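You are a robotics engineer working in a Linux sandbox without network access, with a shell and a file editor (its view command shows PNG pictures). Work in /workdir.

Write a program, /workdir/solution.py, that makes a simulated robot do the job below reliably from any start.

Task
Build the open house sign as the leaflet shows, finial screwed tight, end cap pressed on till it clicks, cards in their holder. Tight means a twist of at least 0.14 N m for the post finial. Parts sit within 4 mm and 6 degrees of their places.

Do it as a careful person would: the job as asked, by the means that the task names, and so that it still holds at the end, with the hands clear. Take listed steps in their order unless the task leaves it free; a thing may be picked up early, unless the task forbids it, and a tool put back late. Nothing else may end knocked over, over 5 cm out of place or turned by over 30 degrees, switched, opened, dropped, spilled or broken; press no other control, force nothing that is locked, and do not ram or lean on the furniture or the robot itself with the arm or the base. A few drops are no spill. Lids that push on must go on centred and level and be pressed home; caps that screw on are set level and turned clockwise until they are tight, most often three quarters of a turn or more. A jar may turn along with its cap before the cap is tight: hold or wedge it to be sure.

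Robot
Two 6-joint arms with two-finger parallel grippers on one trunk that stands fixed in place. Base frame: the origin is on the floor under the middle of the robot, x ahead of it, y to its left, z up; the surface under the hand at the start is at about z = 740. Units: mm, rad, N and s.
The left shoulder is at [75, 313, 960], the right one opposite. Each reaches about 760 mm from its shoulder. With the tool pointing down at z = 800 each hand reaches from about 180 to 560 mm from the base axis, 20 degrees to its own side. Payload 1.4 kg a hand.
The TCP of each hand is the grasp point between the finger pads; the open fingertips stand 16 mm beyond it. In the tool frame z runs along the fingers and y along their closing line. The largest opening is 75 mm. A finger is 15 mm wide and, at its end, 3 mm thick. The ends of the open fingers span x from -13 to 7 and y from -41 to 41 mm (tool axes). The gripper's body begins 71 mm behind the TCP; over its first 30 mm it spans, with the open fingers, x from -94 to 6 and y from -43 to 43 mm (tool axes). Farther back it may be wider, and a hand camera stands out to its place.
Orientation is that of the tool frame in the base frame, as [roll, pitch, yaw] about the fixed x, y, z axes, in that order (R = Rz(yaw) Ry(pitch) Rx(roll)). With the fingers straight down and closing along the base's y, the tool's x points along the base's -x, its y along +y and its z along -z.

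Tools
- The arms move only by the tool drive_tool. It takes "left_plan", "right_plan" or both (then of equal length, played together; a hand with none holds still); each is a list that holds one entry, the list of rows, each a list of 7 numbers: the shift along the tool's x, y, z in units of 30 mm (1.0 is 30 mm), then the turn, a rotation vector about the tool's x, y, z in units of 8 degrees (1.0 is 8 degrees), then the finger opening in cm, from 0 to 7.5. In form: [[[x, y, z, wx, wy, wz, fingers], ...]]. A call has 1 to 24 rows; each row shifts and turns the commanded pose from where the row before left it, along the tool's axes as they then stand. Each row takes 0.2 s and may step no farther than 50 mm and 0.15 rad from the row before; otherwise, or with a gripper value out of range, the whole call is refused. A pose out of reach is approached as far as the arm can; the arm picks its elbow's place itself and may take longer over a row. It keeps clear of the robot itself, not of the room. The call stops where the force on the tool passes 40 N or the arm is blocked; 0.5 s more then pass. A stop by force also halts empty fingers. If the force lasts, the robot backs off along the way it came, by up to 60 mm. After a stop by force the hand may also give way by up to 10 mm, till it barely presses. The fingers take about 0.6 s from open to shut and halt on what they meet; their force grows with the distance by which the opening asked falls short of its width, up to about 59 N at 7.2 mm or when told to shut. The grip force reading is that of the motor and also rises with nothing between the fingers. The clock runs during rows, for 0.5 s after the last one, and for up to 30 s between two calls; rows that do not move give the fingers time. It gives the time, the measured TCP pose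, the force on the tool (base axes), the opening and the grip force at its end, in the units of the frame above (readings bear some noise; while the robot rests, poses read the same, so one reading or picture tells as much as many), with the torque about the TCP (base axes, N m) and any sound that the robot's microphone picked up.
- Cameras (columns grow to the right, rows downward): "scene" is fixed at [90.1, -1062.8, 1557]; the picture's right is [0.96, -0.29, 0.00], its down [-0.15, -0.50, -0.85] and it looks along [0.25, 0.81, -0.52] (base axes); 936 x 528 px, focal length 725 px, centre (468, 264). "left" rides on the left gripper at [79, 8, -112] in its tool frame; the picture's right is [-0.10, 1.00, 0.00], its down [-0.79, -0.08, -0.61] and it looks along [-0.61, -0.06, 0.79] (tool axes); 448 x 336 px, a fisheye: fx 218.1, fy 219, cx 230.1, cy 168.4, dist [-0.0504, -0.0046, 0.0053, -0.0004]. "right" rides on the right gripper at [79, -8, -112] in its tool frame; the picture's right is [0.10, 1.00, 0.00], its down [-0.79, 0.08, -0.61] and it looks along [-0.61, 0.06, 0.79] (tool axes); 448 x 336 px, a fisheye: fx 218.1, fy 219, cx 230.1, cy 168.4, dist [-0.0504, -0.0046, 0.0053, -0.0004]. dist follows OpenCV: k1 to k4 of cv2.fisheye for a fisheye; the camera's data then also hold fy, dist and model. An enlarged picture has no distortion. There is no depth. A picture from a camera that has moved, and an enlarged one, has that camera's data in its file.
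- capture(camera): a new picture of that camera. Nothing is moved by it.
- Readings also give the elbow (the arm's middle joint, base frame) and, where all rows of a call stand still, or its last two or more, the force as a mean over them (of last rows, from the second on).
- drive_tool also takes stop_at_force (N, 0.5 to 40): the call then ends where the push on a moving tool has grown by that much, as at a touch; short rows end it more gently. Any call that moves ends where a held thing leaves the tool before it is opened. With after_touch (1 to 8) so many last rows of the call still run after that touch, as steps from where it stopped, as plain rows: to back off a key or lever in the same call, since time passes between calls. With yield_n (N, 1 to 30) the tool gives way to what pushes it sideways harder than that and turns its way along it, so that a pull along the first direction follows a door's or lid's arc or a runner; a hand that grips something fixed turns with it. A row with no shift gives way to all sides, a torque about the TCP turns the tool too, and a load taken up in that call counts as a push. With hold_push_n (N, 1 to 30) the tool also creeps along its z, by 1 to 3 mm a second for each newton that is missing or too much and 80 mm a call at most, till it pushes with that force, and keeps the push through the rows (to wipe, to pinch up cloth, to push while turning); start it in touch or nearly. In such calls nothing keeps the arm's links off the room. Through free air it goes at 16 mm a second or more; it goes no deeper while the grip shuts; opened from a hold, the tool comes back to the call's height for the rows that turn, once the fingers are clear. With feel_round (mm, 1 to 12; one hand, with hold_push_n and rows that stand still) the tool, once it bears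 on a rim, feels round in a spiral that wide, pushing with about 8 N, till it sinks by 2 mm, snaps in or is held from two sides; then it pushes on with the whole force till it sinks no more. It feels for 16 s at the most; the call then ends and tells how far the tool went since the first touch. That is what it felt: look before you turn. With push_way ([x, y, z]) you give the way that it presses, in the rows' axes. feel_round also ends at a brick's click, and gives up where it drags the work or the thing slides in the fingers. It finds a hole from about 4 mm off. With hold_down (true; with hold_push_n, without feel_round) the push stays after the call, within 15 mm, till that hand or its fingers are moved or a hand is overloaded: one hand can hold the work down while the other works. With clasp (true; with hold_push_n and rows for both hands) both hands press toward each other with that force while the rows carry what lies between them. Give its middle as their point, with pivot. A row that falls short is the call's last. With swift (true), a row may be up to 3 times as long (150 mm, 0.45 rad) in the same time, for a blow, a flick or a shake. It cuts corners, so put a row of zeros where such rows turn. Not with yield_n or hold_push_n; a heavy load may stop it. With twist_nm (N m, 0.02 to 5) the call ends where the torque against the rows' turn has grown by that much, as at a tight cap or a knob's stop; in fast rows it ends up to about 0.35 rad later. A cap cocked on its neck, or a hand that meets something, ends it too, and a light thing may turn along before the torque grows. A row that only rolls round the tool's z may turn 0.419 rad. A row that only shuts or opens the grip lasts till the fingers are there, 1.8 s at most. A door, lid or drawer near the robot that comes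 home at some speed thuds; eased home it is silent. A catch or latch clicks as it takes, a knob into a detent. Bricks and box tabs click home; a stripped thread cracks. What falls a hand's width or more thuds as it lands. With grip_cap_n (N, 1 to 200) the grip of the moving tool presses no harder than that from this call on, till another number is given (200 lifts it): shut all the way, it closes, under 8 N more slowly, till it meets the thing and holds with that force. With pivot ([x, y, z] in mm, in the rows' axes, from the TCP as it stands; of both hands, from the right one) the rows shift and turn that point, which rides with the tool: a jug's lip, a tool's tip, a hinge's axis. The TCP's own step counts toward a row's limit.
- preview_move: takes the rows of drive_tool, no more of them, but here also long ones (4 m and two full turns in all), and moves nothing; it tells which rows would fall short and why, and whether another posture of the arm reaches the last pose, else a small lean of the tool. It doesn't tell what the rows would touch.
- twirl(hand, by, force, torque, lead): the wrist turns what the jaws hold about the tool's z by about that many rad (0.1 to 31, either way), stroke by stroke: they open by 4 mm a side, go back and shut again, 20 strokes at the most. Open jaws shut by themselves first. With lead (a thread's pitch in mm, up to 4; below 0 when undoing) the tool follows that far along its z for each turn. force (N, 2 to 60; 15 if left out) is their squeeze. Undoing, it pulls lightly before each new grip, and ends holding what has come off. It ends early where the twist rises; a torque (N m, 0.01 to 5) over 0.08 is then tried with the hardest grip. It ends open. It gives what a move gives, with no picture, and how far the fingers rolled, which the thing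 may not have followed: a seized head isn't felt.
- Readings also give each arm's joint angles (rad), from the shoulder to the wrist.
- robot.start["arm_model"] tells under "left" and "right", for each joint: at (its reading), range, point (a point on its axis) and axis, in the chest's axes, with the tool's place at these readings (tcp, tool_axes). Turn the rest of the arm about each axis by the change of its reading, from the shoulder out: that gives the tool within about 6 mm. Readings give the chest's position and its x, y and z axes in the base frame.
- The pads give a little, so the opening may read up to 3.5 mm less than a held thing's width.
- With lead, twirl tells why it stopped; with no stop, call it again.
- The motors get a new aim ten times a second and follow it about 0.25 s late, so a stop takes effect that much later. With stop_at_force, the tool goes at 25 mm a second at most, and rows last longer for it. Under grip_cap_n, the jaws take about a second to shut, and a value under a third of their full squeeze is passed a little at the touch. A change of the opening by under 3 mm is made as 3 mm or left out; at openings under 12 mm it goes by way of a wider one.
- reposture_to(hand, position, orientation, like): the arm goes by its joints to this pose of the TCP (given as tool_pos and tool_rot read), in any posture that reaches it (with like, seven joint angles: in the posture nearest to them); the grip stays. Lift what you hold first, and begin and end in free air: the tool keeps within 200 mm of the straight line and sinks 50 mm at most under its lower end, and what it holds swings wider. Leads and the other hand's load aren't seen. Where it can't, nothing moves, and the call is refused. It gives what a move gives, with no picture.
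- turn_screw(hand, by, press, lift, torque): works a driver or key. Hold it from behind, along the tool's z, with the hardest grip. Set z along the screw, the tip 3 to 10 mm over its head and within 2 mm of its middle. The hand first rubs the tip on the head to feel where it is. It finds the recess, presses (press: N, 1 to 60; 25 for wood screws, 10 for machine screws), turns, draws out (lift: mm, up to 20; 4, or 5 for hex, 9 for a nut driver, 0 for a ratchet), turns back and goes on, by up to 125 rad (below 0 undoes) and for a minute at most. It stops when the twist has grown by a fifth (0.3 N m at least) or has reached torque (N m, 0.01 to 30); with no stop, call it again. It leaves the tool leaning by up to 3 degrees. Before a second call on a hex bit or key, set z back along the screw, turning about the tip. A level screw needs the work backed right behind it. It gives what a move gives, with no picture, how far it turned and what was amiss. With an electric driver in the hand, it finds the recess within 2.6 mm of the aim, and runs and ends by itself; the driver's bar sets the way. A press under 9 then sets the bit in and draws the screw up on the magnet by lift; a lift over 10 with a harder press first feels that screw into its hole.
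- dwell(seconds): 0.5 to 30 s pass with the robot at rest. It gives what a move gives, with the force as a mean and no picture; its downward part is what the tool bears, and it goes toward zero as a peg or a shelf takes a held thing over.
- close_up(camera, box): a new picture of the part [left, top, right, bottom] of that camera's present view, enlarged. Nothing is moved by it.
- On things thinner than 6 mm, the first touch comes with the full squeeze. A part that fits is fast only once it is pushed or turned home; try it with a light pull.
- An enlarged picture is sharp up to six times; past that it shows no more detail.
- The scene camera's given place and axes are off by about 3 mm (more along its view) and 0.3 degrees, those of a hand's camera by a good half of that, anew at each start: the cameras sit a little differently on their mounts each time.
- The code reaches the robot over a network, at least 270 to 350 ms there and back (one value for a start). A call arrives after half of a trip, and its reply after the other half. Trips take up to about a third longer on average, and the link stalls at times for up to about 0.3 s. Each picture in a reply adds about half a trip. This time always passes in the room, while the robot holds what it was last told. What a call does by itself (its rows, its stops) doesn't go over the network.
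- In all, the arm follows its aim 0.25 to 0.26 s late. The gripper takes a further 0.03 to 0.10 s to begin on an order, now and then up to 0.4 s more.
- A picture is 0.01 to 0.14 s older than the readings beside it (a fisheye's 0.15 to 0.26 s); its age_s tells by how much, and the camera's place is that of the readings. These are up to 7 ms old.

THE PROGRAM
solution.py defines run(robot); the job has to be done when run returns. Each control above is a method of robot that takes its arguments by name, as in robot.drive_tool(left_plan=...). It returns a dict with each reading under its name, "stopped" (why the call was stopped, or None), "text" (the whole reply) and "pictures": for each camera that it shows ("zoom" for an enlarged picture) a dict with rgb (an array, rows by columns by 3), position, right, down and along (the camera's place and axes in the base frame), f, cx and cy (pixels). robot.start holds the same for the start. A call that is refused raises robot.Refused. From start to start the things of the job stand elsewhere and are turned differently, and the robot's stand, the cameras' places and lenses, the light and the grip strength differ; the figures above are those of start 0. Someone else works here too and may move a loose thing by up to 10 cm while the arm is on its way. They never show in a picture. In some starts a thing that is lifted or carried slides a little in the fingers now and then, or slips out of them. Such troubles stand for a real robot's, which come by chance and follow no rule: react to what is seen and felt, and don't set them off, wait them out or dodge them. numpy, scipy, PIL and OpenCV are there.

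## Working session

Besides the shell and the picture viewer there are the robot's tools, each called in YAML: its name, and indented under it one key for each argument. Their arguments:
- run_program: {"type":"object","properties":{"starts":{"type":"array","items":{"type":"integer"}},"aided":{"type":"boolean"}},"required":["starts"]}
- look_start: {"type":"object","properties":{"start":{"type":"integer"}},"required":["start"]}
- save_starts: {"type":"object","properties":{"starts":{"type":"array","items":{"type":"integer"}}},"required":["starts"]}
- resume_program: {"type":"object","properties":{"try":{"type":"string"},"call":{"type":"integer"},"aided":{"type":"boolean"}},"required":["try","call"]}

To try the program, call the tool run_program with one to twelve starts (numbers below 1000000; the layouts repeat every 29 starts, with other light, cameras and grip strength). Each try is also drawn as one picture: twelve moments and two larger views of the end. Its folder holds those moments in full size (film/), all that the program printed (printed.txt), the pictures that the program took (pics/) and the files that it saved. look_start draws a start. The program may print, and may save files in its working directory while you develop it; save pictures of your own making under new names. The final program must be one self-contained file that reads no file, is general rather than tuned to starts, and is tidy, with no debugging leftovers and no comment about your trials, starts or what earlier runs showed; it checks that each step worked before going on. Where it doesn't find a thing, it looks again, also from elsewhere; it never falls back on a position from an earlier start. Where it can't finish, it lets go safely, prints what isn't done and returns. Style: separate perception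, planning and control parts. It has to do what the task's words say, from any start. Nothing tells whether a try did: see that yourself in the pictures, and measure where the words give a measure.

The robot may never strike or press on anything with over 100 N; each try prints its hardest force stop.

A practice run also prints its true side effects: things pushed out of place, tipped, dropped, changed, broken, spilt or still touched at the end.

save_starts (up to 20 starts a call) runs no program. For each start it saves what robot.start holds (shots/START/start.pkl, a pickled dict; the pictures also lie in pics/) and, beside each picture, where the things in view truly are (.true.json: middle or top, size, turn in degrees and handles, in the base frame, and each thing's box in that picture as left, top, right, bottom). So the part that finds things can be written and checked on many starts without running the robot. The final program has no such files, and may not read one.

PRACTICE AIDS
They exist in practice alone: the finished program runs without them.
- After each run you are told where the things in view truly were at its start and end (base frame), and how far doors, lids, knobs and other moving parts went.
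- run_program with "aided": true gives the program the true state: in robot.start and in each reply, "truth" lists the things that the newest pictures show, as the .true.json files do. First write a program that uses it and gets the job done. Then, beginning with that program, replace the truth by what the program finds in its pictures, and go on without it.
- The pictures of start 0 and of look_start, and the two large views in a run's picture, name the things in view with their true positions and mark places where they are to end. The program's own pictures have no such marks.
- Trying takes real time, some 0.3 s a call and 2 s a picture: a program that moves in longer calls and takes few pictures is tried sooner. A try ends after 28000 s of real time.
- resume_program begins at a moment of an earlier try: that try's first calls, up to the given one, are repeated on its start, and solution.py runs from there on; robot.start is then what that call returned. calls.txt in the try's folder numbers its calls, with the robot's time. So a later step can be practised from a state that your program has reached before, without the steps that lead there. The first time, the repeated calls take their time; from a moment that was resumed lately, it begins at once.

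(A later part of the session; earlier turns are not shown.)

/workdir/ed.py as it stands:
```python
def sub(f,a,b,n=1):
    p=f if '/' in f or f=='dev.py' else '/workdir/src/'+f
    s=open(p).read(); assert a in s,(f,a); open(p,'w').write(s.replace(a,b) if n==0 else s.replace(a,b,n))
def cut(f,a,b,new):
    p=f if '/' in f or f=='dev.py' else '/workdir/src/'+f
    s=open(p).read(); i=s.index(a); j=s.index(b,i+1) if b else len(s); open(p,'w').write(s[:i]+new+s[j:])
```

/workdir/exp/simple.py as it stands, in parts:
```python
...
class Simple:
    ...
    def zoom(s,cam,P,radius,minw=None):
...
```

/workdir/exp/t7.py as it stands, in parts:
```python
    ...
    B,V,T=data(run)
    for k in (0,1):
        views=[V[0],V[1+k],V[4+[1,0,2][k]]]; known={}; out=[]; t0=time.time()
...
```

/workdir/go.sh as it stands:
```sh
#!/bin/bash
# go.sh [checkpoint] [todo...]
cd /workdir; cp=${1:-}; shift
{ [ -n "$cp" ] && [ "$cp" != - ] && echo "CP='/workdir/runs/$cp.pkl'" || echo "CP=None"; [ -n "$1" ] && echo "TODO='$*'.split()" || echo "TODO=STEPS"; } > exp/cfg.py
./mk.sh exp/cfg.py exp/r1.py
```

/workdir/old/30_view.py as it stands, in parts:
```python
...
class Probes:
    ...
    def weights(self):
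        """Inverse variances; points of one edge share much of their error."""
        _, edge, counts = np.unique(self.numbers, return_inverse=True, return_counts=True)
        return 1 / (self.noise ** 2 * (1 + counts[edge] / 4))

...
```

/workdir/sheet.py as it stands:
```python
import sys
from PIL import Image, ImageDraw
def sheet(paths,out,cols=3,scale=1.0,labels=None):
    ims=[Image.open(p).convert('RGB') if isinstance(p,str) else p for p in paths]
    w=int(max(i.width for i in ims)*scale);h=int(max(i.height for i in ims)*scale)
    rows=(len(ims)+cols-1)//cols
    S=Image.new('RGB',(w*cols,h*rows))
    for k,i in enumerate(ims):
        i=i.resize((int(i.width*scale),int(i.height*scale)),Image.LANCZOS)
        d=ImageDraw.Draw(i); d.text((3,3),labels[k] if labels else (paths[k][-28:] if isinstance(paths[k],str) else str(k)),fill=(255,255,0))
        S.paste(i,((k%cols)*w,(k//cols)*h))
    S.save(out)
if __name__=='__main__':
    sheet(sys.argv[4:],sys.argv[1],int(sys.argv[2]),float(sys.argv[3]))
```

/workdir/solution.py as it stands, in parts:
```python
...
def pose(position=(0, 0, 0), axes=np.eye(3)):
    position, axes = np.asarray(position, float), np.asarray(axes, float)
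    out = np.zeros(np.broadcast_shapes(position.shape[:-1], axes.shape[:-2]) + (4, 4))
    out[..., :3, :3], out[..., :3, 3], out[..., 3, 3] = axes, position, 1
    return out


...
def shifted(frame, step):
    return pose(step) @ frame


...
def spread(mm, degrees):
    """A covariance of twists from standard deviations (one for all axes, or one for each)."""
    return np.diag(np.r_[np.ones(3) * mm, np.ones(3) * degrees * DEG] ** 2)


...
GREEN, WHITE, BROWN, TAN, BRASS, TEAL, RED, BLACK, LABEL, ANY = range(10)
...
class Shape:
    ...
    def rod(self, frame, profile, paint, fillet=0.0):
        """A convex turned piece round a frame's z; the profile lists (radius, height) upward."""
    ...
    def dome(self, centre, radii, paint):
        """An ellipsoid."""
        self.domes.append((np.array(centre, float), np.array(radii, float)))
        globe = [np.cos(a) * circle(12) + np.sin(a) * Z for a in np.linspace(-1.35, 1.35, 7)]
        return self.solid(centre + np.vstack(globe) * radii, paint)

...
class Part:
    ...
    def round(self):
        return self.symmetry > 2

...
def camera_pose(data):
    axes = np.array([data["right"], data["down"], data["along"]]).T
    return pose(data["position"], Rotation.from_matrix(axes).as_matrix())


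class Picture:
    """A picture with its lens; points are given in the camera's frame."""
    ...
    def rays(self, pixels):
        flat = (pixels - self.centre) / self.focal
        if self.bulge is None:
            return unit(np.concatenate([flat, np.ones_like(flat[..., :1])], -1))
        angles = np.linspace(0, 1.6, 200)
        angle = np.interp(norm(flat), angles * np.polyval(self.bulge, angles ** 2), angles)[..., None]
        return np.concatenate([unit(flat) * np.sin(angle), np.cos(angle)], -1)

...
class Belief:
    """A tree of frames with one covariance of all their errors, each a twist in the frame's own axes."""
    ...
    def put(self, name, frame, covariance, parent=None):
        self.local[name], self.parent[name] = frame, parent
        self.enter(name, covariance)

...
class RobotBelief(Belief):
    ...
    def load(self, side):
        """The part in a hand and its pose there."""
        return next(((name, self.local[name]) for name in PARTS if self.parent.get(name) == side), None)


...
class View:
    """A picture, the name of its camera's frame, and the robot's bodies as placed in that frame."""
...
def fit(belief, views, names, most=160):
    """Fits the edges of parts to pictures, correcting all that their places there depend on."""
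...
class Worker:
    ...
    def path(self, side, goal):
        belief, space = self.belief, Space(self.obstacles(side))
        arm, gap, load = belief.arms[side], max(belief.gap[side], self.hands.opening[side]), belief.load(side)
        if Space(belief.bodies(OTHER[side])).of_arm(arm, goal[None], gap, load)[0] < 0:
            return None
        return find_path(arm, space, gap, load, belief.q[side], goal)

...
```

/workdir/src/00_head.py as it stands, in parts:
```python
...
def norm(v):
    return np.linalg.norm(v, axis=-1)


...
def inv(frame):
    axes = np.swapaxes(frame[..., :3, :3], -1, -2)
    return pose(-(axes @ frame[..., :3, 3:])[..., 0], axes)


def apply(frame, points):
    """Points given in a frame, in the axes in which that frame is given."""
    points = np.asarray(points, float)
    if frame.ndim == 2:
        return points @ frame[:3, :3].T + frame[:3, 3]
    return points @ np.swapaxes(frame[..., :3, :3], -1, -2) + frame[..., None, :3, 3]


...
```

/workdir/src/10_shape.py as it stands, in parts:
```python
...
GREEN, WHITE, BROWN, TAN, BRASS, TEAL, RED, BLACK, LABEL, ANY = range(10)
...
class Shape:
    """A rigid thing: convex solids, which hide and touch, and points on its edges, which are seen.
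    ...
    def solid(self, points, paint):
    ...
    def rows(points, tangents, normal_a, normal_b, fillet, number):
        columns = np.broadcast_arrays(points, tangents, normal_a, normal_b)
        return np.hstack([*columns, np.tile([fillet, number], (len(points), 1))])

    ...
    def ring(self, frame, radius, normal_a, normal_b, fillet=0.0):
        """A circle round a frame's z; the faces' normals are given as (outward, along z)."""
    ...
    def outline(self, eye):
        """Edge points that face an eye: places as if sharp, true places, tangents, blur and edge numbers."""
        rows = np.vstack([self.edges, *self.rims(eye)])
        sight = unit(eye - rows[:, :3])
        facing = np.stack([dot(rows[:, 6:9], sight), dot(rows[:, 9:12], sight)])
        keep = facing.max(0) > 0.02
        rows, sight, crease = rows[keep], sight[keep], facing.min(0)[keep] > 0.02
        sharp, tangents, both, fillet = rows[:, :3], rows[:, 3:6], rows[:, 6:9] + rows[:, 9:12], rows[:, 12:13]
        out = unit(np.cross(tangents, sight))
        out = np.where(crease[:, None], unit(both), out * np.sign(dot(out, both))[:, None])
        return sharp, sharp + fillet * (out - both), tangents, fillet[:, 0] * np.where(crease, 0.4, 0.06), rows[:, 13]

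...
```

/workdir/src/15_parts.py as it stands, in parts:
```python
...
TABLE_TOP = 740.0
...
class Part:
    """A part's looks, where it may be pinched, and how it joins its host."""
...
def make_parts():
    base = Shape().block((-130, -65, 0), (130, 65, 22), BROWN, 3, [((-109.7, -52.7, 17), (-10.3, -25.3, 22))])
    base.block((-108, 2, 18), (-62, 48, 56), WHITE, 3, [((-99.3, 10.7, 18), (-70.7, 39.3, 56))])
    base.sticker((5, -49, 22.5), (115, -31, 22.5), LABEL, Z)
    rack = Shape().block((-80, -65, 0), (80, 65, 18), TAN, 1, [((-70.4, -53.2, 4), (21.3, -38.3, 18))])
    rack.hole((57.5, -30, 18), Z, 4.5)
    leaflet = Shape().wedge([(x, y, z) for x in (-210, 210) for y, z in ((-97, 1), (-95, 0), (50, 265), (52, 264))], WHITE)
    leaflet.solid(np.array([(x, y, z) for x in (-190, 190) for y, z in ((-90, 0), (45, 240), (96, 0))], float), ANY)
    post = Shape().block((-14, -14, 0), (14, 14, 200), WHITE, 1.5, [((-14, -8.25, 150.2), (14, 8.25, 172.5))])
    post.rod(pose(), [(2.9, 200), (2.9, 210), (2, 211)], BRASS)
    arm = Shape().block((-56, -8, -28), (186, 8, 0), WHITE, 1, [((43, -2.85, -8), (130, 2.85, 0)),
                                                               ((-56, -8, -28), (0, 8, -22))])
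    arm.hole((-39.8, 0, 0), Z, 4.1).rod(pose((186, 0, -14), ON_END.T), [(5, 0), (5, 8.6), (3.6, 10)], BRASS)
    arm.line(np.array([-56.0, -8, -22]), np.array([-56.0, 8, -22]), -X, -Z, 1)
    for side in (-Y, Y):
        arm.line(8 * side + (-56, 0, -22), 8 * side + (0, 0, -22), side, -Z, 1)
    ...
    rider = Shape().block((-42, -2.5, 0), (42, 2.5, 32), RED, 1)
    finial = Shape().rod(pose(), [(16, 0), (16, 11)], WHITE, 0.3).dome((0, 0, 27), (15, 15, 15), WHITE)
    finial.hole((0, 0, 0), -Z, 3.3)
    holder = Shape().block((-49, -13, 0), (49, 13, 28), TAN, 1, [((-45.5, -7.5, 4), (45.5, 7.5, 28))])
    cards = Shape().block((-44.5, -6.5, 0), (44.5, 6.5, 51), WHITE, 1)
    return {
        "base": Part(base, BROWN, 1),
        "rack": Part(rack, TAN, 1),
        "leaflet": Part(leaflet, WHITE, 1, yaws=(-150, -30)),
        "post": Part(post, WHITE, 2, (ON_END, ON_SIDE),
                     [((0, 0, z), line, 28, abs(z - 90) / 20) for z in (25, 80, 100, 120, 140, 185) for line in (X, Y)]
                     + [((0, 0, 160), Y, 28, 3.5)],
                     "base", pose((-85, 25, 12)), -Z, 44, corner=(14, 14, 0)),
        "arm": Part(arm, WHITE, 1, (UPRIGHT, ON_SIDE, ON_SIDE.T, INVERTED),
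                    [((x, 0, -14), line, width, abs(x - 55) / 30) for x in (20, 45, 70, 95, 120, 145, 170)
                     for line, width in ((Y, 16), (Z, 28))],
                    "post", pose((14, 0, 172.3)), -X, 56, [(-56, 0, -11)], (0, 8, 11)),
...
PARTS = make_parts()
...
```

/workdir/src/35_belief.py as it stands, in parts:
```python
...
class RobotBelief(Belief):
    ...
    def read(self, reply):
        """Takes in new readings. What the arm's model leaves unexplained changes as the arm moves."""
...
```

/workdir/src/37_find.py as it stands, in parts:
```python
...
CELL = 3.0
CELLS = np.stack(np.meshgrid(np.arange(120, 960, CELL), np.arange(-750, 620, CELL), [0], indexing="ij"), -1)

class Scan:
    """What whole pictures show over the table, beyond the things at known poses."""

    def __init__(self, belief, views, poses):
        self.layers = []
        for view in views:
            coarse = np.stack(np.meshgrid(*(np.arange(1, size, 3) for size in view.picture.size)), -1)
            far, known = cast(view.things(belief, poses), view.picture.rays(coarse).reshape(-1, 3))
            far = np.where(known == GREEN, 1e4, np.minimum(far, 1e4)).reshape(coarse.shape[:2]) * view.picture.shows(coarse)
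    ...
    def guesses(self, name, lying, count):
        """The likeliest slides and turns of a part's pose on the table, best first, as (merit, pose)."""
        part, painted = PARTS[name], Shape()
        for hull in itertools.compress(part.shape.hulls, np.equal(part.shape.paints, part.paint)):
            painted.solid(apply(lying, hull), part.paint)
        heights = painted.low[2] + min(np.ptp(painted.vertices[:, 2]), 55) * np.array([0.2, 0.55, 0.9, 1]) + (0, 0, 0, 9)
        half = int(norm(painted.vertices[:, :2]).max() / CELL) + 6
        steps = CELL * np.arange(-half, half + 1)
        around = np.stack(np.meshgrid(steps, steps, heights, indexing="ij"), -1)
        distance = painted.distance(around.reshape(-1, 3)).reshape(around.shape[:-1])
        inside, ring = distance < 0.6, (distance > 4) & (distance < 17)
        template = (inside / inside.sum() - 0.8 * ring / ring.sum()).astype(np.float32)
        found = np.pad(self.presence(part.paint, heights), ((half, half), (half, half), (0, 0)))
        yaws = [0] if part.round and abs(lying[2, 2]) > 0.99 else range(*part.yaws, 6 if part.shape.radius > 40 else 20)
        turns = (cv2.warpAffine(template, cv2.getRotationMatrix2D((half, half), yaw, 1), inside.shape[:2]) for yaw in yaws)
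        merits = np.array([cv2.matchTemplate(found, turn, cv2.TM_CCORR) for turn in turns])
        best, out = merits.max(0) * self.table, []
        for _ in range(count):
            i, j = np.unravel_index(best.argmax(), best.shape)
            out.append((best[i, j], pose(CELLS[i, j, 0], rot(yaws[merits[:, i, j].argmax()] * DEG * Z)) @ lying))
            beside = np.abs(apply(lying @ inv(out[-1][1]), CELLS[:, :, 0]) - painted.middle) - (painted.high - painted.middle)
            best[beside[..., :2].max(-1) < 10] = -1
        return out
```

```bash
cd /workdir && for d in runs/034*; do echo $d; grep -E 'FIND|UNSURE|END|SURVEYED' $d/trace.txt | cut -d' ' -f3- | sed 's/FIND //; s/ off//; s/deg/°/g; s/ 0\./ ./' | tr '\n' ';'; tail -1 $d/trace.txt; done
```

```text
runs/034_start1
base .78 4mm 0°;rack .49 3mm 0°;leaflet .16 ;panel .64 5mm 0°;rider .72 5mm 0°;holder .65 4mm 0°;arm .63 5mm 0°;post .79 5mm 0°;cards .67 4mm 0°;finial .7 3mm 90°;cap .42 4mm 5°;peg .7 5mm 1°;UNSURE 0 ['leaflet', 'cap'];leaflet .43 1mm 1°;cap .46 4mm 5°;UNSURE 1 ['leaflet', 'cap'];leaflet .49 1mm 0°;cap .51 6mm 180°;UNSURE 2 [];SURVEYED ['base 5mm 0°', 'rack 5mm 0°', 'panel 5mm 0°', 'rider 5mm 0°', 'holder 4mm 0°', 'arm 5mm 0°', 'post 5mm 0°', 'cards 4mm 0°', 'finial 3mm 90°', 'peg 5mm 1°', 'leaflet 1mm 0°', 'cap 6mm 180°'];59 109s checkpoint surveyed
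runs/034_start2
base .78 3mm 0°;rack .39 4mm 0°;leaflet .13 ;panel .3 4mm 180°;rider .26 541mm 28°;holder .83 2mm 0°;arm .66 2mm 0°;post .7 3mm 0°;cards .85 2mm 0°;finial .7 2mm 91°;cap .46 1mm 5°;peg .56 2mm 3°;UNSURE 0 ['rack', 'leaflet', 'panel', 'rider', 'cap'];rack .42 3mm 0°;leaflet .46 3mm 1°;panel .34 4mm 180°;rider .31 546mm 28°;cap .46 2mm 5°;UNSURE 1 ['rack', 'panel', 'rider'];rack .37 3mm 0°;panel .32 3mm 180°;rider .28 544mm 27°;UNSURE 2 ['rack', 'panel', 'rider'];rack .39 3mm 0°;panel .31 3mm 180°;rider .25 3mm 180°;UNSURE 3 ['rack', 'panel', 'rider'];rack .42 2mm 0°;panel .17 61mm 83°;rider .3 543mm 28°;UNSURE 4 ['rack', 'panel', 'rider'];rack .38 3mm 0°;panel .16 454mm 88°;rider .28 544mm 27°;UNSURE 5 ['rack', 'panel', 'rider'];SURVEYED ['base 2mm 0°', 'holder 1mm 0°', 'arm 2mm 0°', 'post 2mm 0°', 'cards 2mm 0°', 'finial 2mm 91°', 'peg 2mm 3°', 'leaflet 2mm 1°', 'cap 1mm 5°'];179 296s checkpoint surveyed
runs/034_start3
base .63 9mm 0°;rack .55 8mm 0°;leaflet .24 127mm 36°;panel .56 9mm 0°;rider .66 8mm 1°;holder .64 7mm 1°;arm .63 8mm 1°;post .71 7mm 1°;cards .88 9mm 1°;finial .7 9mm 89°;cap .35 8mm 5°;peg .65 8mm 4°;UNSURE 0 ['leaflet', 'cap'];leaflet .13 117mm 38°;cap .29 9mm 5°;UNSURE 1 ['leaflet', 'cap'];leaflet .18 133mm 30°;cap .38 9mm 5°;UNSURE 2 ['leaflet', 'cap'];leaflet .24 156mm 31°;cap .47 9mm 180°;UNSURE 3 ['leaflet'];leaflet .12 116mm 38°;UNSURE 4 ['leaflet'];leaflet .18 556mm 177°;UNSURE 5 ['leaflet'];SURVEYED ['base 9mm 0°', 'rack 8mm 0°', 'panel 8mm 0°', 'rider 8mm 1°', 'holder 7mm 1°', 'arm 8mm 1°', 'post 8mm 1°', 'cards 9mm 1°', 'finial 9mm 89°', 'peg 8mm 4°', 'cap 9mm 180°'];89 156s checkpoint surveyed
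```

```bash
cd /workdir && g(){ grep "fit#.* $2 " runs/034_start$1/trace.txt | sed -n "$3p" | sed -E 's/.*fit#([0-9]+).*/\1/' | xargs printf "runs/034_start$1/f%03d.jpg "; }; grep -h 'fit#.* \(cap\|leaflet\) ' runs/034_start3/trace.txt | head -14 | cut -d' ' -f4-7 | tr '\n' ';'; python3 sheet.py v/a.png 2 0.7 $(g 3 cap 1) $(g 1 cap 1) $(g 2 rack 1) $(g 1 rack 1); python3 sheet.py v/b.png 1 0.8 $(g 3 leaflet 1) $(g 1 leaflet 5)
```

```text
leaflet n140 f11 w7;leaflet n104 f11 w7;leaflet n137 f20 w10;leaflet n127 f23 w6;cap n250 f45 w14;cap n85 f5 w4;leaflet n206 f7 w2;leaflet n251 f13 w3;leaflet n276 f12 w3;leaflet n123 f6 w6;cap n202 f38 w9;leaflet n226 f16 w8;leaflet n105 f9 w8;leaflet n206 f17 w5;
```

View /workdir/v/a.png

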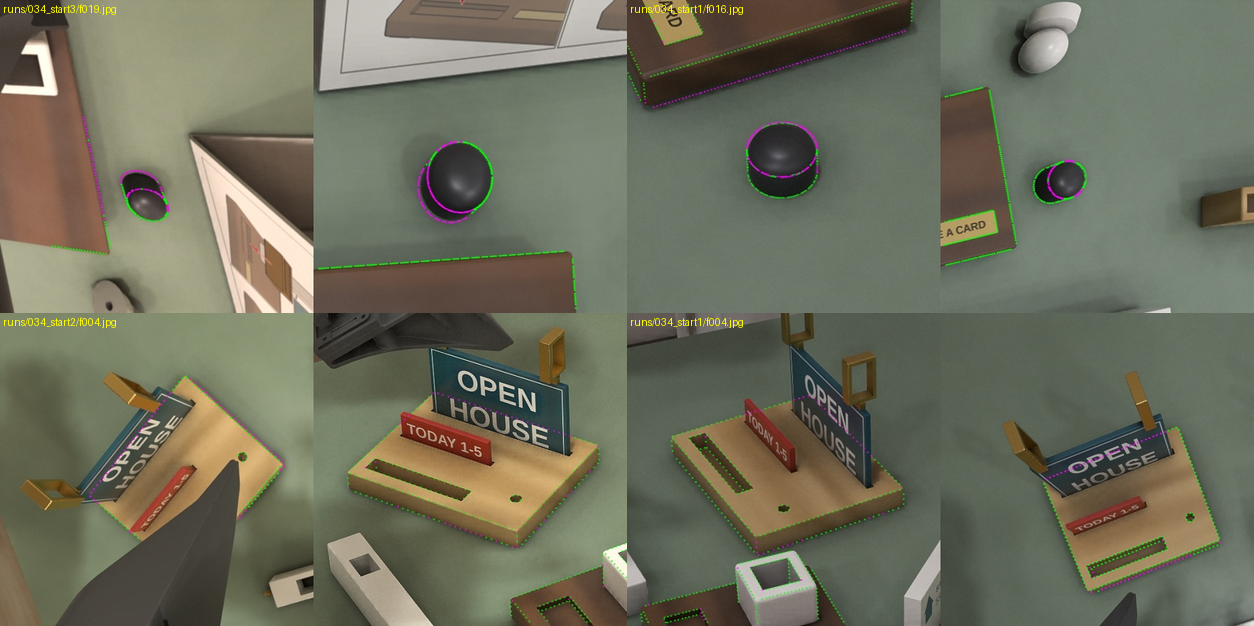

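View /workdir/v/b.png

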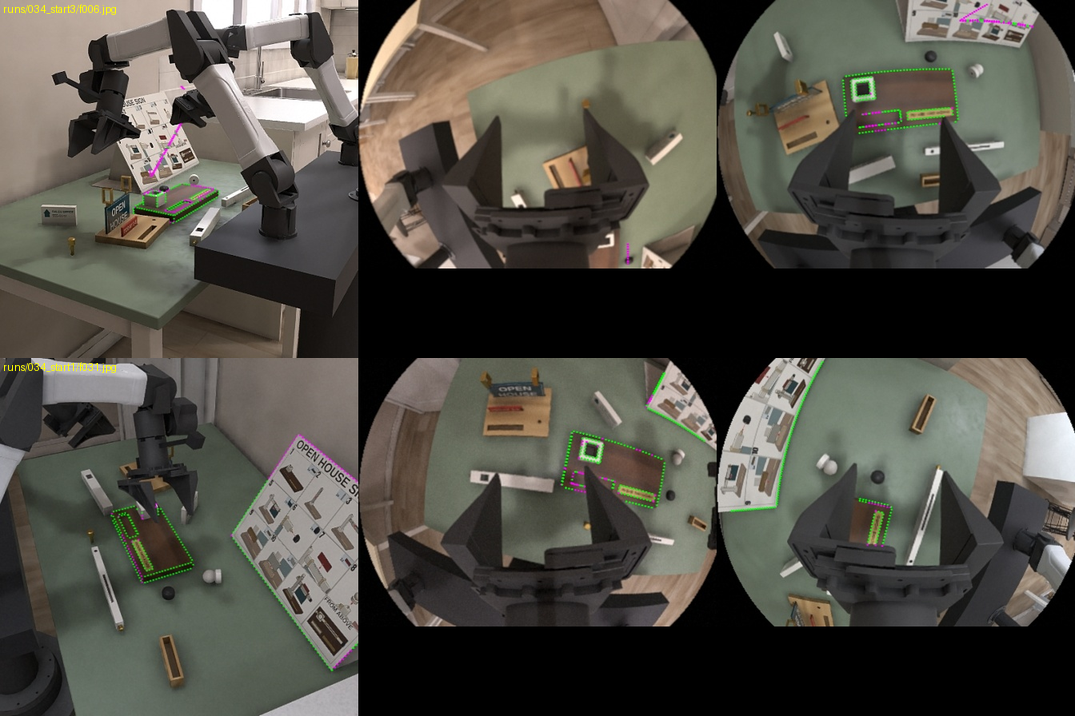

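```bash
cd /workdir && cat > /tmp/e.py <<'E'
from ed import *
f='src/15_parts.py'
sub(f,'Part(leaflet, WHITE, 1,','Part(leaflet, ANY, 1,')
sub(f,"[(x, y, z) for x in (-190, 190) for y, z in ((-90, 0), (45, 240), (96, 0))]","[(side * x, y, z) for side in (-1, 1) for x, y, z in ((208, -94, 0), (190, 45, 240), (190, 96, 0))]")
E
PYTHONPATH=/workdir python3 /tmp/e.py; ./go.sh -; sed -i 's/for k in (0,1):/for k in (0,1,2):/' exp/t7.py; python3 exp/t7.py 032_start29 032_start8 032_start10 032_start11 032_start12 | tr '\n' ';'; grep 'fit#19 ' runs/034_start3/trace.txt; grep 'fit#16 ' runs/034_start1/trace.txt; ls runs/034_start3/pics | sed -n '30,56p' | tr '\n' ' '
```

```text
29 0 lea#2 .33/.35 71mm 11° 1s;29 1 lea#0 .36/.34 59mm 5° 1s;29 2 lea#3 .29/.36 67mm 7° 1s;8 0 lea#2 .33/.37 55mm 4° 1s;8 1 lea#1 .36/.37 47mm 4° 1s;8 2 lea#3 .30/.36 52mm 4° 1s;10 0 lea#2 .30/.35 72mm 2° 1s;10 1 lea#2 .33/.34 52mm 44° 1s;10 2 lea#1 .31/.36 265mm 2° 1s;11 0 lea#2 .29/.32 84mm 4° 1s;11 1 lea#0 .34/.31 65mm 4° 1s;11 2 lea#0 .31/.31 66mm 4° 1s;12 0 lea#3 .28/.34 51mm 50° 1s;12 1 lea#1 .36/.38 56mm 4° 1s;12 2 lea#3 .27/.35 77mm 2° 1s;34 64s fit#19 cap n250 f45 w14 moved 0.0mm 0.0deg
30 63s fit#16 cap n261 f43 w21 moved 0.0mm 0.0deg
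024_zoom.png 025_zoom.json 025_zoom.png 026_zoom.json 026_zoom.png 028_zoom.json 028_zoom.png 029_zoom.json 029_zoom.png 030_zoom.json 030_zoom.png 031_zoom.json 031_zoom.png 033_zoom.json 033_zoom.png 034_zoom.json 034_zoom.png 035_zoom.json 035_zoom.png 036_zoom.json 036_zoom.png 037_zoom.json 037_zoom.png 039_zoom.json 039_zoom.png 040_zoom.json 040_zoom.png 
```

```bash
cd /workdir && cat > /tmp/e.py <<'E'
from ed import *
f='src/37_find.py'
sub(f,"class Scan:",'''def pattern(name, lying):
    """Heights, and weights for the cells there: above 0 within a part's paint, below 0 round it."""
    part, painted = PARTS[name], Shape()
    for hull in itertools.compress(part.shape.hulls, np.equal(part.shape.paints, part.paint)):
        painted.solid(apply(lying, hull), part.paint)
    half = int(norm(painted.vertices[:, :2]).max() / CELL) + 10
    steps = CELL * np.arange(-half, half + 1)
    if name == "leaflet":  # it hides what lies behind it, so only its foot tells
        along, behind = np.meshgrid(np.abs(steps) - painted.high[0], steps - painted.low[1], indexing="ij")
        strip = np.abs(behind - 20) < 20
        heights, zones = [TABLE_TOP], [(1, strip & (along < 0)), (-0.4, strip & (np.abs(along - 16) < 12)),
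                                       (-0.6, (along < 25) & (np.abs(behind + 14) < 12))]
    else:
        heights = painted.low[2] + np.ptp(painted.vertices[:, 2]) * np.array([0.2, 0.55, 0.9, 1]) + (0, 0, 0, 9)
        around = np.stack(np.meshgrid(steps, steps, heights, indexing="ij"), -1)
        distance = painted.distance(around.reshape(-1, 3)).reshape(around.shape[:-1])
        zones = [(1, distance < 0.6), (-0.8, (distance > 4) & (distance < 17))]
    return heights, sum(weight * zone / zone.sum() for weight, zone in zones).astype(np.float32)


class Scan:''')
cut(f,"        part, painted = PARTS[name], Shape()\n        for","        found = np.pad",'''        part, (heights, weights) = PARTS[name], pattern(name, lying)
        half, extent = len(weights) // 2, np.abs(apply(lying, part.shape.vertices)).max(0) + 10
''')
sub(f,"cv2.warpAffine(template, cv2.getRotationMatrix2D((half, half), yaw, 1), inside.shape[:2])","cv2.warpAffine(weights, cv2.getRotationMatrix2D((half, half), yaw, 1), weights.shape[:2])")
cut(f,"            beside = ","        return out","""            best[(np.abs(apply(lying @ inv(out[-1][1]), CELLS[:, :, 0])) < extent).all(-1)] = -1
""")
sub(f,"6 if part.shape.radius > 40 else 20","int(np.clip(700 / part.shape.radius, 3, 20))")
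E
PYTHONPATH=/workdir python3 /tmp/e.py; ./go.sh -; python3 exp/t7.py 032_start29 032_start8 032_start10 032_start11 032_start12 | tr '\n' ';'
python3 - <<'E'
import cv2,numpy as np,glob
ims=[cv2.resize(cv2.imread(f)[154:294,154:294] if cv2.imread(f).shape[1]==448 else cv2.imread(f)[184:344,388:548],(450,450),interpolation=cv2.INTER_CUBIC) for f in ['runs/034_start3/pics/034_zoom.png','runs/034_start1/pics/029_zoom.png','runs/034_start3/pics/033_zoom.png']]
cv2.imwrite('v/a.png',np.hstack(ims))
E
```

```text
29 0 lea#0 .62/.58 2mm 1° 1s;29 1 lea#1 .64/.64 1mm 1° 1s;29 2 lea#0 .61/.53 2mm 1° 1s;8 0 lea#0 .62/.59 1mm 1° 0s;8 1 lea#0 .62/.62 1mm 1° 1s;8 2 lea#0 .61/.46 1mm 1° 1s;10 0 lea#0 .61/.57 5mm 1° 1s;10 1 lea#1 .63/.67 3mm 2° 0s;10 2 lea#0 .55/.44 5mm 1° 1s;11 0 lea#0 .49/.32 4mm 2° 0s;11 1 lea#0 .64/.37 1mm 1° 0s;11 2 lea#0 .53/.39 3mm 2° 0s;12 0 lea#0 .61/.53 16mm 1° 0s;12 1 lea#1 .63/.69 4mm 1° 1s;12 2 lea#0 .55/.46 7mm 1° 1s;
```

View /workdir/v/a.png

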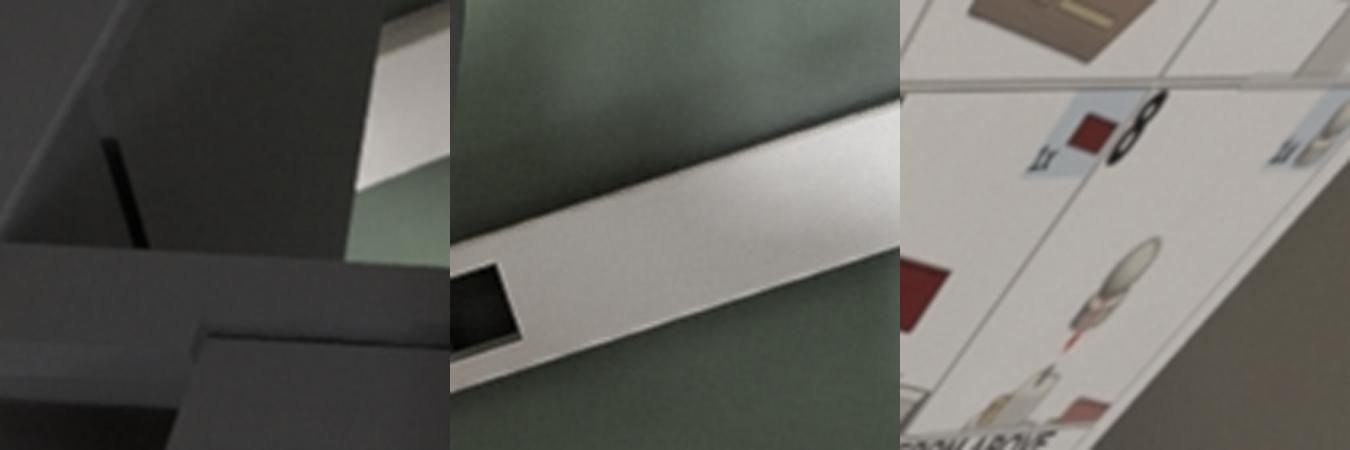

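```bash
cd /workdir && cat > /tmp/v.py <<'E'
import sys,json,glob; sys.path.insert(0,'/workdir')
from solution import *
C={1:(449,-359),2:(442,-439),3:(572,-108)}; D=[]
for k,c in C.items():
    for f in sorted(glob.glob(f'runs/034_start{k}/pics/*zoom.json')):
        d=json.load(open(f)); d['rgb']=cv2.imread(f[:-4]+'png')[...,::-1]; P=Picture(d); T=camera_pose(d); s=apply(inv(T),(*c,749))
        h,w=P.rgb.shape[:2]
        if norm(s[:2])<45 and P.rgb[h//2-5:h//2+5,w//2-5:w//2+5].mean()<85: D.append((P,T,c,norm(s)))
print(len(D),[int(d[3]) for d in D]); ims=[]
for P,T,c,r in D[:8]:
    h,w=P.rgb.shape[:2]; e=int(24/r*P.focal[0]); ims.append(cv2.resize(P.rgb[h//2-e:h//2+e,w//2-e:w//2+e],(300,300),interpolation=cv2.INTER_CUBIC))
cv2.imwrite('v/a.png',(np.vstack([np.hstack(ims[:4]),np.hstack(ims[4:8])])[...,::-1]*1.6).clip(0,255))
for R,H,rd,hd in [(15,14,15,4.5),(15,13,15,4.5),(15,13,15,5.5),(15,12,15,5.5),(15,12,15,7),(15,13,14.5,6),(15,14,14,5),(15,14,14.5,4.5),(14.5,14,14.5,4.5),(15,13,14,5.5),(15,14,13.5,4.5)]:
    sh=Shape().rod(pose(),[(R,0),(R,H)],BLACK).dome((0,0,H),(rd,rd,hd),BLACK); PARTS['cap'].shape=sh; o=[]
    for P,T,c,r in D:
        B=Belief(); B.put('c',T,spread(0,0)); at=apply(T,P.rays(P.size/2-.5)*r); B.put('cap',pose(at-9*Z),spread(3,.5 if r>900 else 3)); B.local['c']=shifted(T,(749-at[2])*Z); B.local['cap'][2,3]=743
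        B.local['c'][2,3]+=3
        o.append(fit(B,[View(P,'c',[])],['cap']).found)
    print(R,H,rd,hd,np.array(o),np.mean(o).round(2))
E
python3 /tmp/v.py
```

```text
0 []Traceback (most recent call last):
  File "/tmp/v.py", line 12, in <module>
    cv2.imwrite('v/a.png',(np.vstack([np.hstack(ims[:4]),np.hstack(ims[4:8])])[...,::-1]*1.6).clip(0,255))
                                      ~~~~~~~~~^^^^^^^^^
    return _nx.concatenate(arrs, 1, dtype=dtype, casting=casting)
           ~~~~~~~~~~~~~~~^^^^^^^^^^^^^^^^^^^^^^^^^^^^^^^^^^^^^^^
ValueError: need at least one array to concatenate
```

View /workdir/v/a.png

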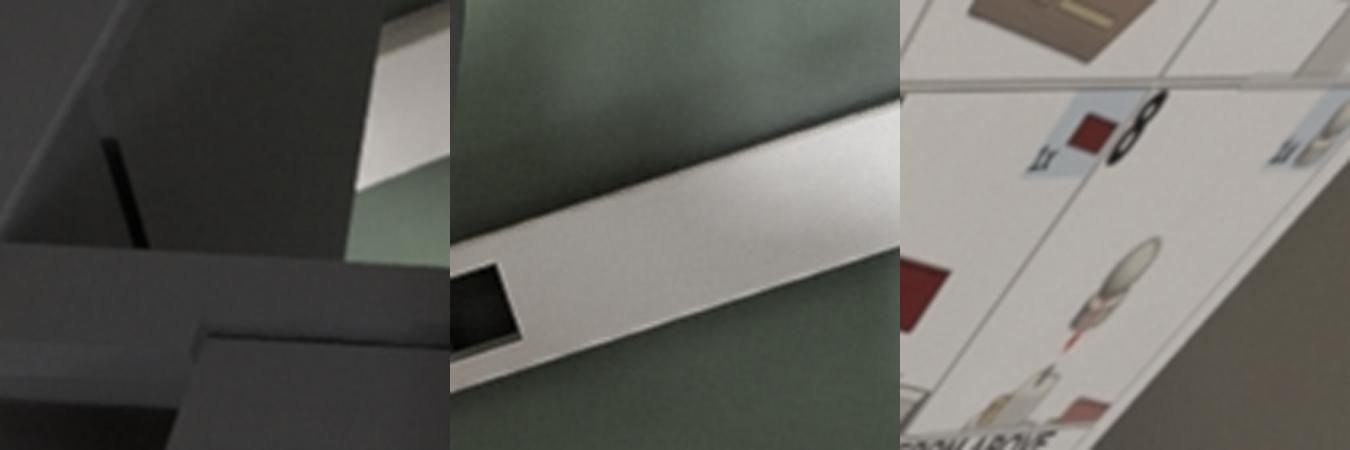

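```bash
cd /workdir && sed -i 's/if norm(s\[:2\])<45 and/if norm(s-norm(s)*P.rays(P.size\/2))<55 and/; s/e=int(24\/r\*P.focal\[0\])/e=min(int(28\/r*P.focal[0]),200)/' /tmp/v.py && python3 /tmp/v.py 2>&1 | grep -v WARN
```

```text
16 [984, 528, 370, 501, 501, 501, 378, 457, 444, 1523, 1523, 1523, 551, 457, 457, 457]
15 14 15 4.5 [0.46 0.07 0.67 0.03 0.07 0.07 0.66 0.08 0.11 0.22 0.22 0.31 0.44 0.55 0.1  0.12] 0.26
15 13 15 4.5 [0.48 0.06 0.68 0.04 0.07 0.06 0.66 0.11 0.11 0.23 0.23 0.3  0.54 0.63 0.11 0.1 ] 0.28
15 13 15 5.5 [0.52 0.06 0.67 0.03 0.07 0.06 0.72 0.11 0.11 0.23 0.23 0.32 0.53 0.6  0.11 0.1 ] 0.28
15 12 15 5.5 [0.58 0.06 0.67 0.06 0.05 0.06 0.66 0.11 0.12 0.24 0.24 0.32 0.58 0.52 0.11 0.1 ] 0.28
15 12 15 7 [0.59 0.05 0.67 0.05 0.04 0.06 0.65 0.12 0.11 0.35 0.35 0.47 0.64 0.5  0.11 0.1 ] 0.3
15 13 14.5 6 [0.59 0.06 0.47 0.03 0.07 0.06 0.5  0.11 0.09 0.33 0.33 0.49 0.61 0.56 0.09 0.1 ] 0.28
15 14 14 5 [0.56 0.06 0.44 0.04 0.03 0.04 0.4  0.09 0.08 0.37 0.37 0.52 0.59 0.38 0.09 0.09] 0.26
15 14 14.5 4.5 [0.61 0.06 0.49 0.03 0.03 0.04 0.5  0.09 0.08 0.28 0.29 0.4  0.59 0.54 0.09 0.11] 0.26
14.5 14 14.5 4.5 [0.54 0.08 0.73 0.03 0.05 0.04 0.57 0.12 0.08 0.28 0.29 0.37 0.49 0.58 0.1  0.12] 0.28
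15 13 14 5.5 [0.62 0.09 0.44 0.04 0.05 0.05 0.42 0.08 0.12 0.4  0.39 0.54 0.61 0.48 0.1  0.09] 0.28
15 14 13.5 4.5 [0.49 0.06 0.56 0.04 0.03 0.05 0.59 0.12 0.09 0.39 0.38 0.52 0.5  0.49 0.11 0.11] 0.28
```

View /workdir/v/a.png

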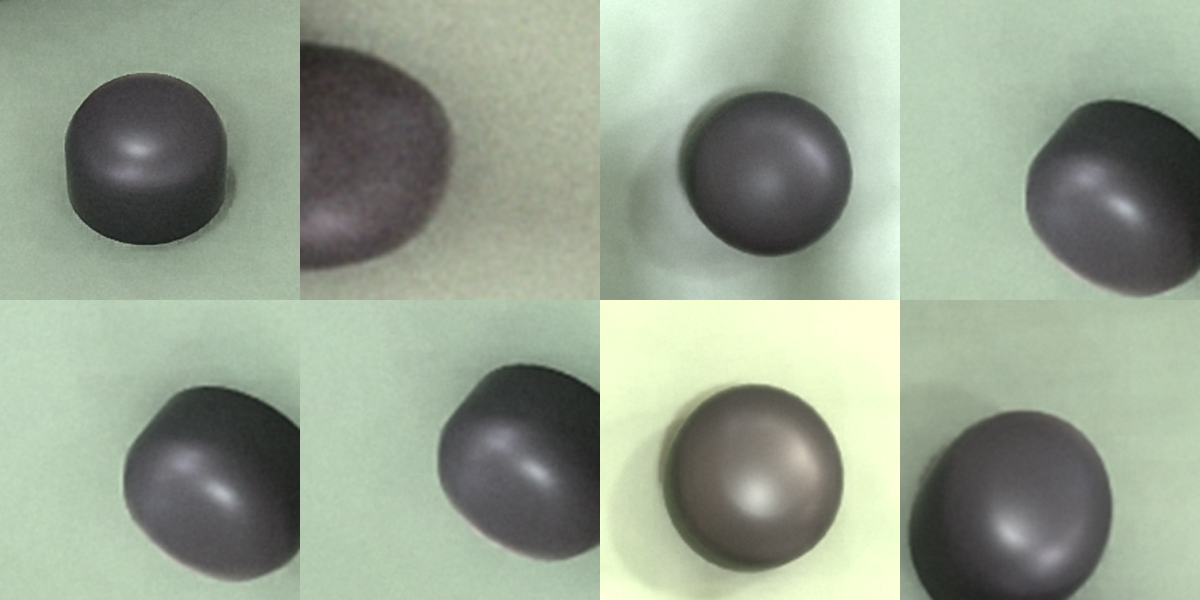

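```bash
cd /workdir && python3 - <<'E'
s=open('/tmp/v.py').read()
s=s[:s.index('for R,H,rd,hd')]+"D=[D[i] for i in(0,2,6,9,11,12,13)]\n"+s[s.index('for R,H,rd,hd'):]
import re
s=re.sub(r'for R,H,rd,hd in .*',"for R,H,rd,hd in [(R,H,R,t-H) for R in(14.8,15) for H,t in((12,19),(11,19),(10,19),(11,18.5),(12,18),(10,19.5))]:",s).replace("PARTS['cap'].shape=sh;","sh.edges=sh.edges[sh.edges[:,2]<1]; PARTS['cap'].shape=sh;")
open('/tmp/v.py','w').write(s)
E
python3 /tmp/v.py 2>&1 | grep -v WARN | tail -12
```

```text
14.8 12 14.8 7 [0.73 0.65 0.59 0.42 0.62 0.79 0.44] 0.6
14.8 11 14.8 8 [0.71 0.34 0.69 0.5  0.75 0.79 0.22] 0.57
14.8 10 14.8 9 [0.65 0.33 0.67 0.53 0.8  0.77 0.21] 0.57
14.8 11 14.8 7.5 [0.68 0.34 0.69 0.47 0.69 0.77 0.22] 0.55
14.8 12 14.8 6 [0.67 0.65 0.6  0.34 0.49 0.73 0.52] 0.57
14.8 10 14.8 9.5 [0.69 0.33 0.67 0.52 0.8  0.78 0.22] 0.57
15 12 15 7 [0.62 0.66 0.71 0.38 0.55 0.74 0.7 ] 0.62
15 11 15 8 [0.71 0.64 0.26 0.45 0.69 0.79 0.42] 0.57
15 10 15 9 [0.66 0.63 0.68 0.49 0.76 0.79 0.31] 0.62
15 11 15 7.5 [0.67 0.64 0.26 0.41 0.62 0.77 0.47] 0.55
15 12 15 6 [0.66 0.65 0.71 0.29 0.42 0.71 0.73] 0.6
15 10 15 9.5 [0.7  0.64 0.7  0.5  0.78 0.79 0.37] 0.64
```

```bash
cd /workdir && cat > /tmp/e.py <<'E'
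from ed import *
sub('src/10_shape.py',"keep = facing.max(0) > 0.02","keep = (facing.max(0) > 0.02) & ((facing.min(0) < 0.02) | (rows[:, 12] < 3.5))")
s=open('/tmp/v.py').read()
import re
s=re.sub(r'for R,H,rd,hd in .*',"for R,H,rd,hd in [(f,H,rd,19-H+1) for f in(3.6,5,6.5) for H in(14.5,15.5,16.5) for rd in(11,13)]:",s)
s=re.sub(r"sh=Shape.*PARTS\['cap'\]","sh=Shape().rod(pose(),[(15,0),(15,H-R/2)],BLACK).dome((0,0,H-1),(rd,rd,hd),BLACK); sh.edges=sh.edges[sh.edges[:,2]<1]; sh.ring(pose(H*Z),15,(1,0),(0,1),R); PARTS['cap']",s)
open('/tmp/v.py','w').write(s)
E
PYTHONPATH=/workdir python3 /tmp/e.py; ./go.sh -; python3 /tmp/v.py 2>&1 | grep -v WARN | tail -18 | awk '{print $NF,$0}' | sort -rn | head -5
```

```text
0.57 3.6 15.5 13 4.5 [0.62 0.58 0.64 0.38 0.56 0.56 0.65] 0.57
0.56 3.6 16.5 13 3.5 [0.67 0.58 0.65 0.34 0.49 0.56 0.65] 0.56
0.55 5 16.5 13 3.5 [0.72 0.55 0.63 0.34 0.47 0.53 0.59] 0.55
0.54 3.6 14.5 13 5.5 [0.47 0.56 0.62 0.37 0.56 0.54 0.65] 0.54
0.54 3.6 14.5 11 5.5 [0.63 0.59 0.65 0.32 0.5  0.48 0.63] 0.54
```

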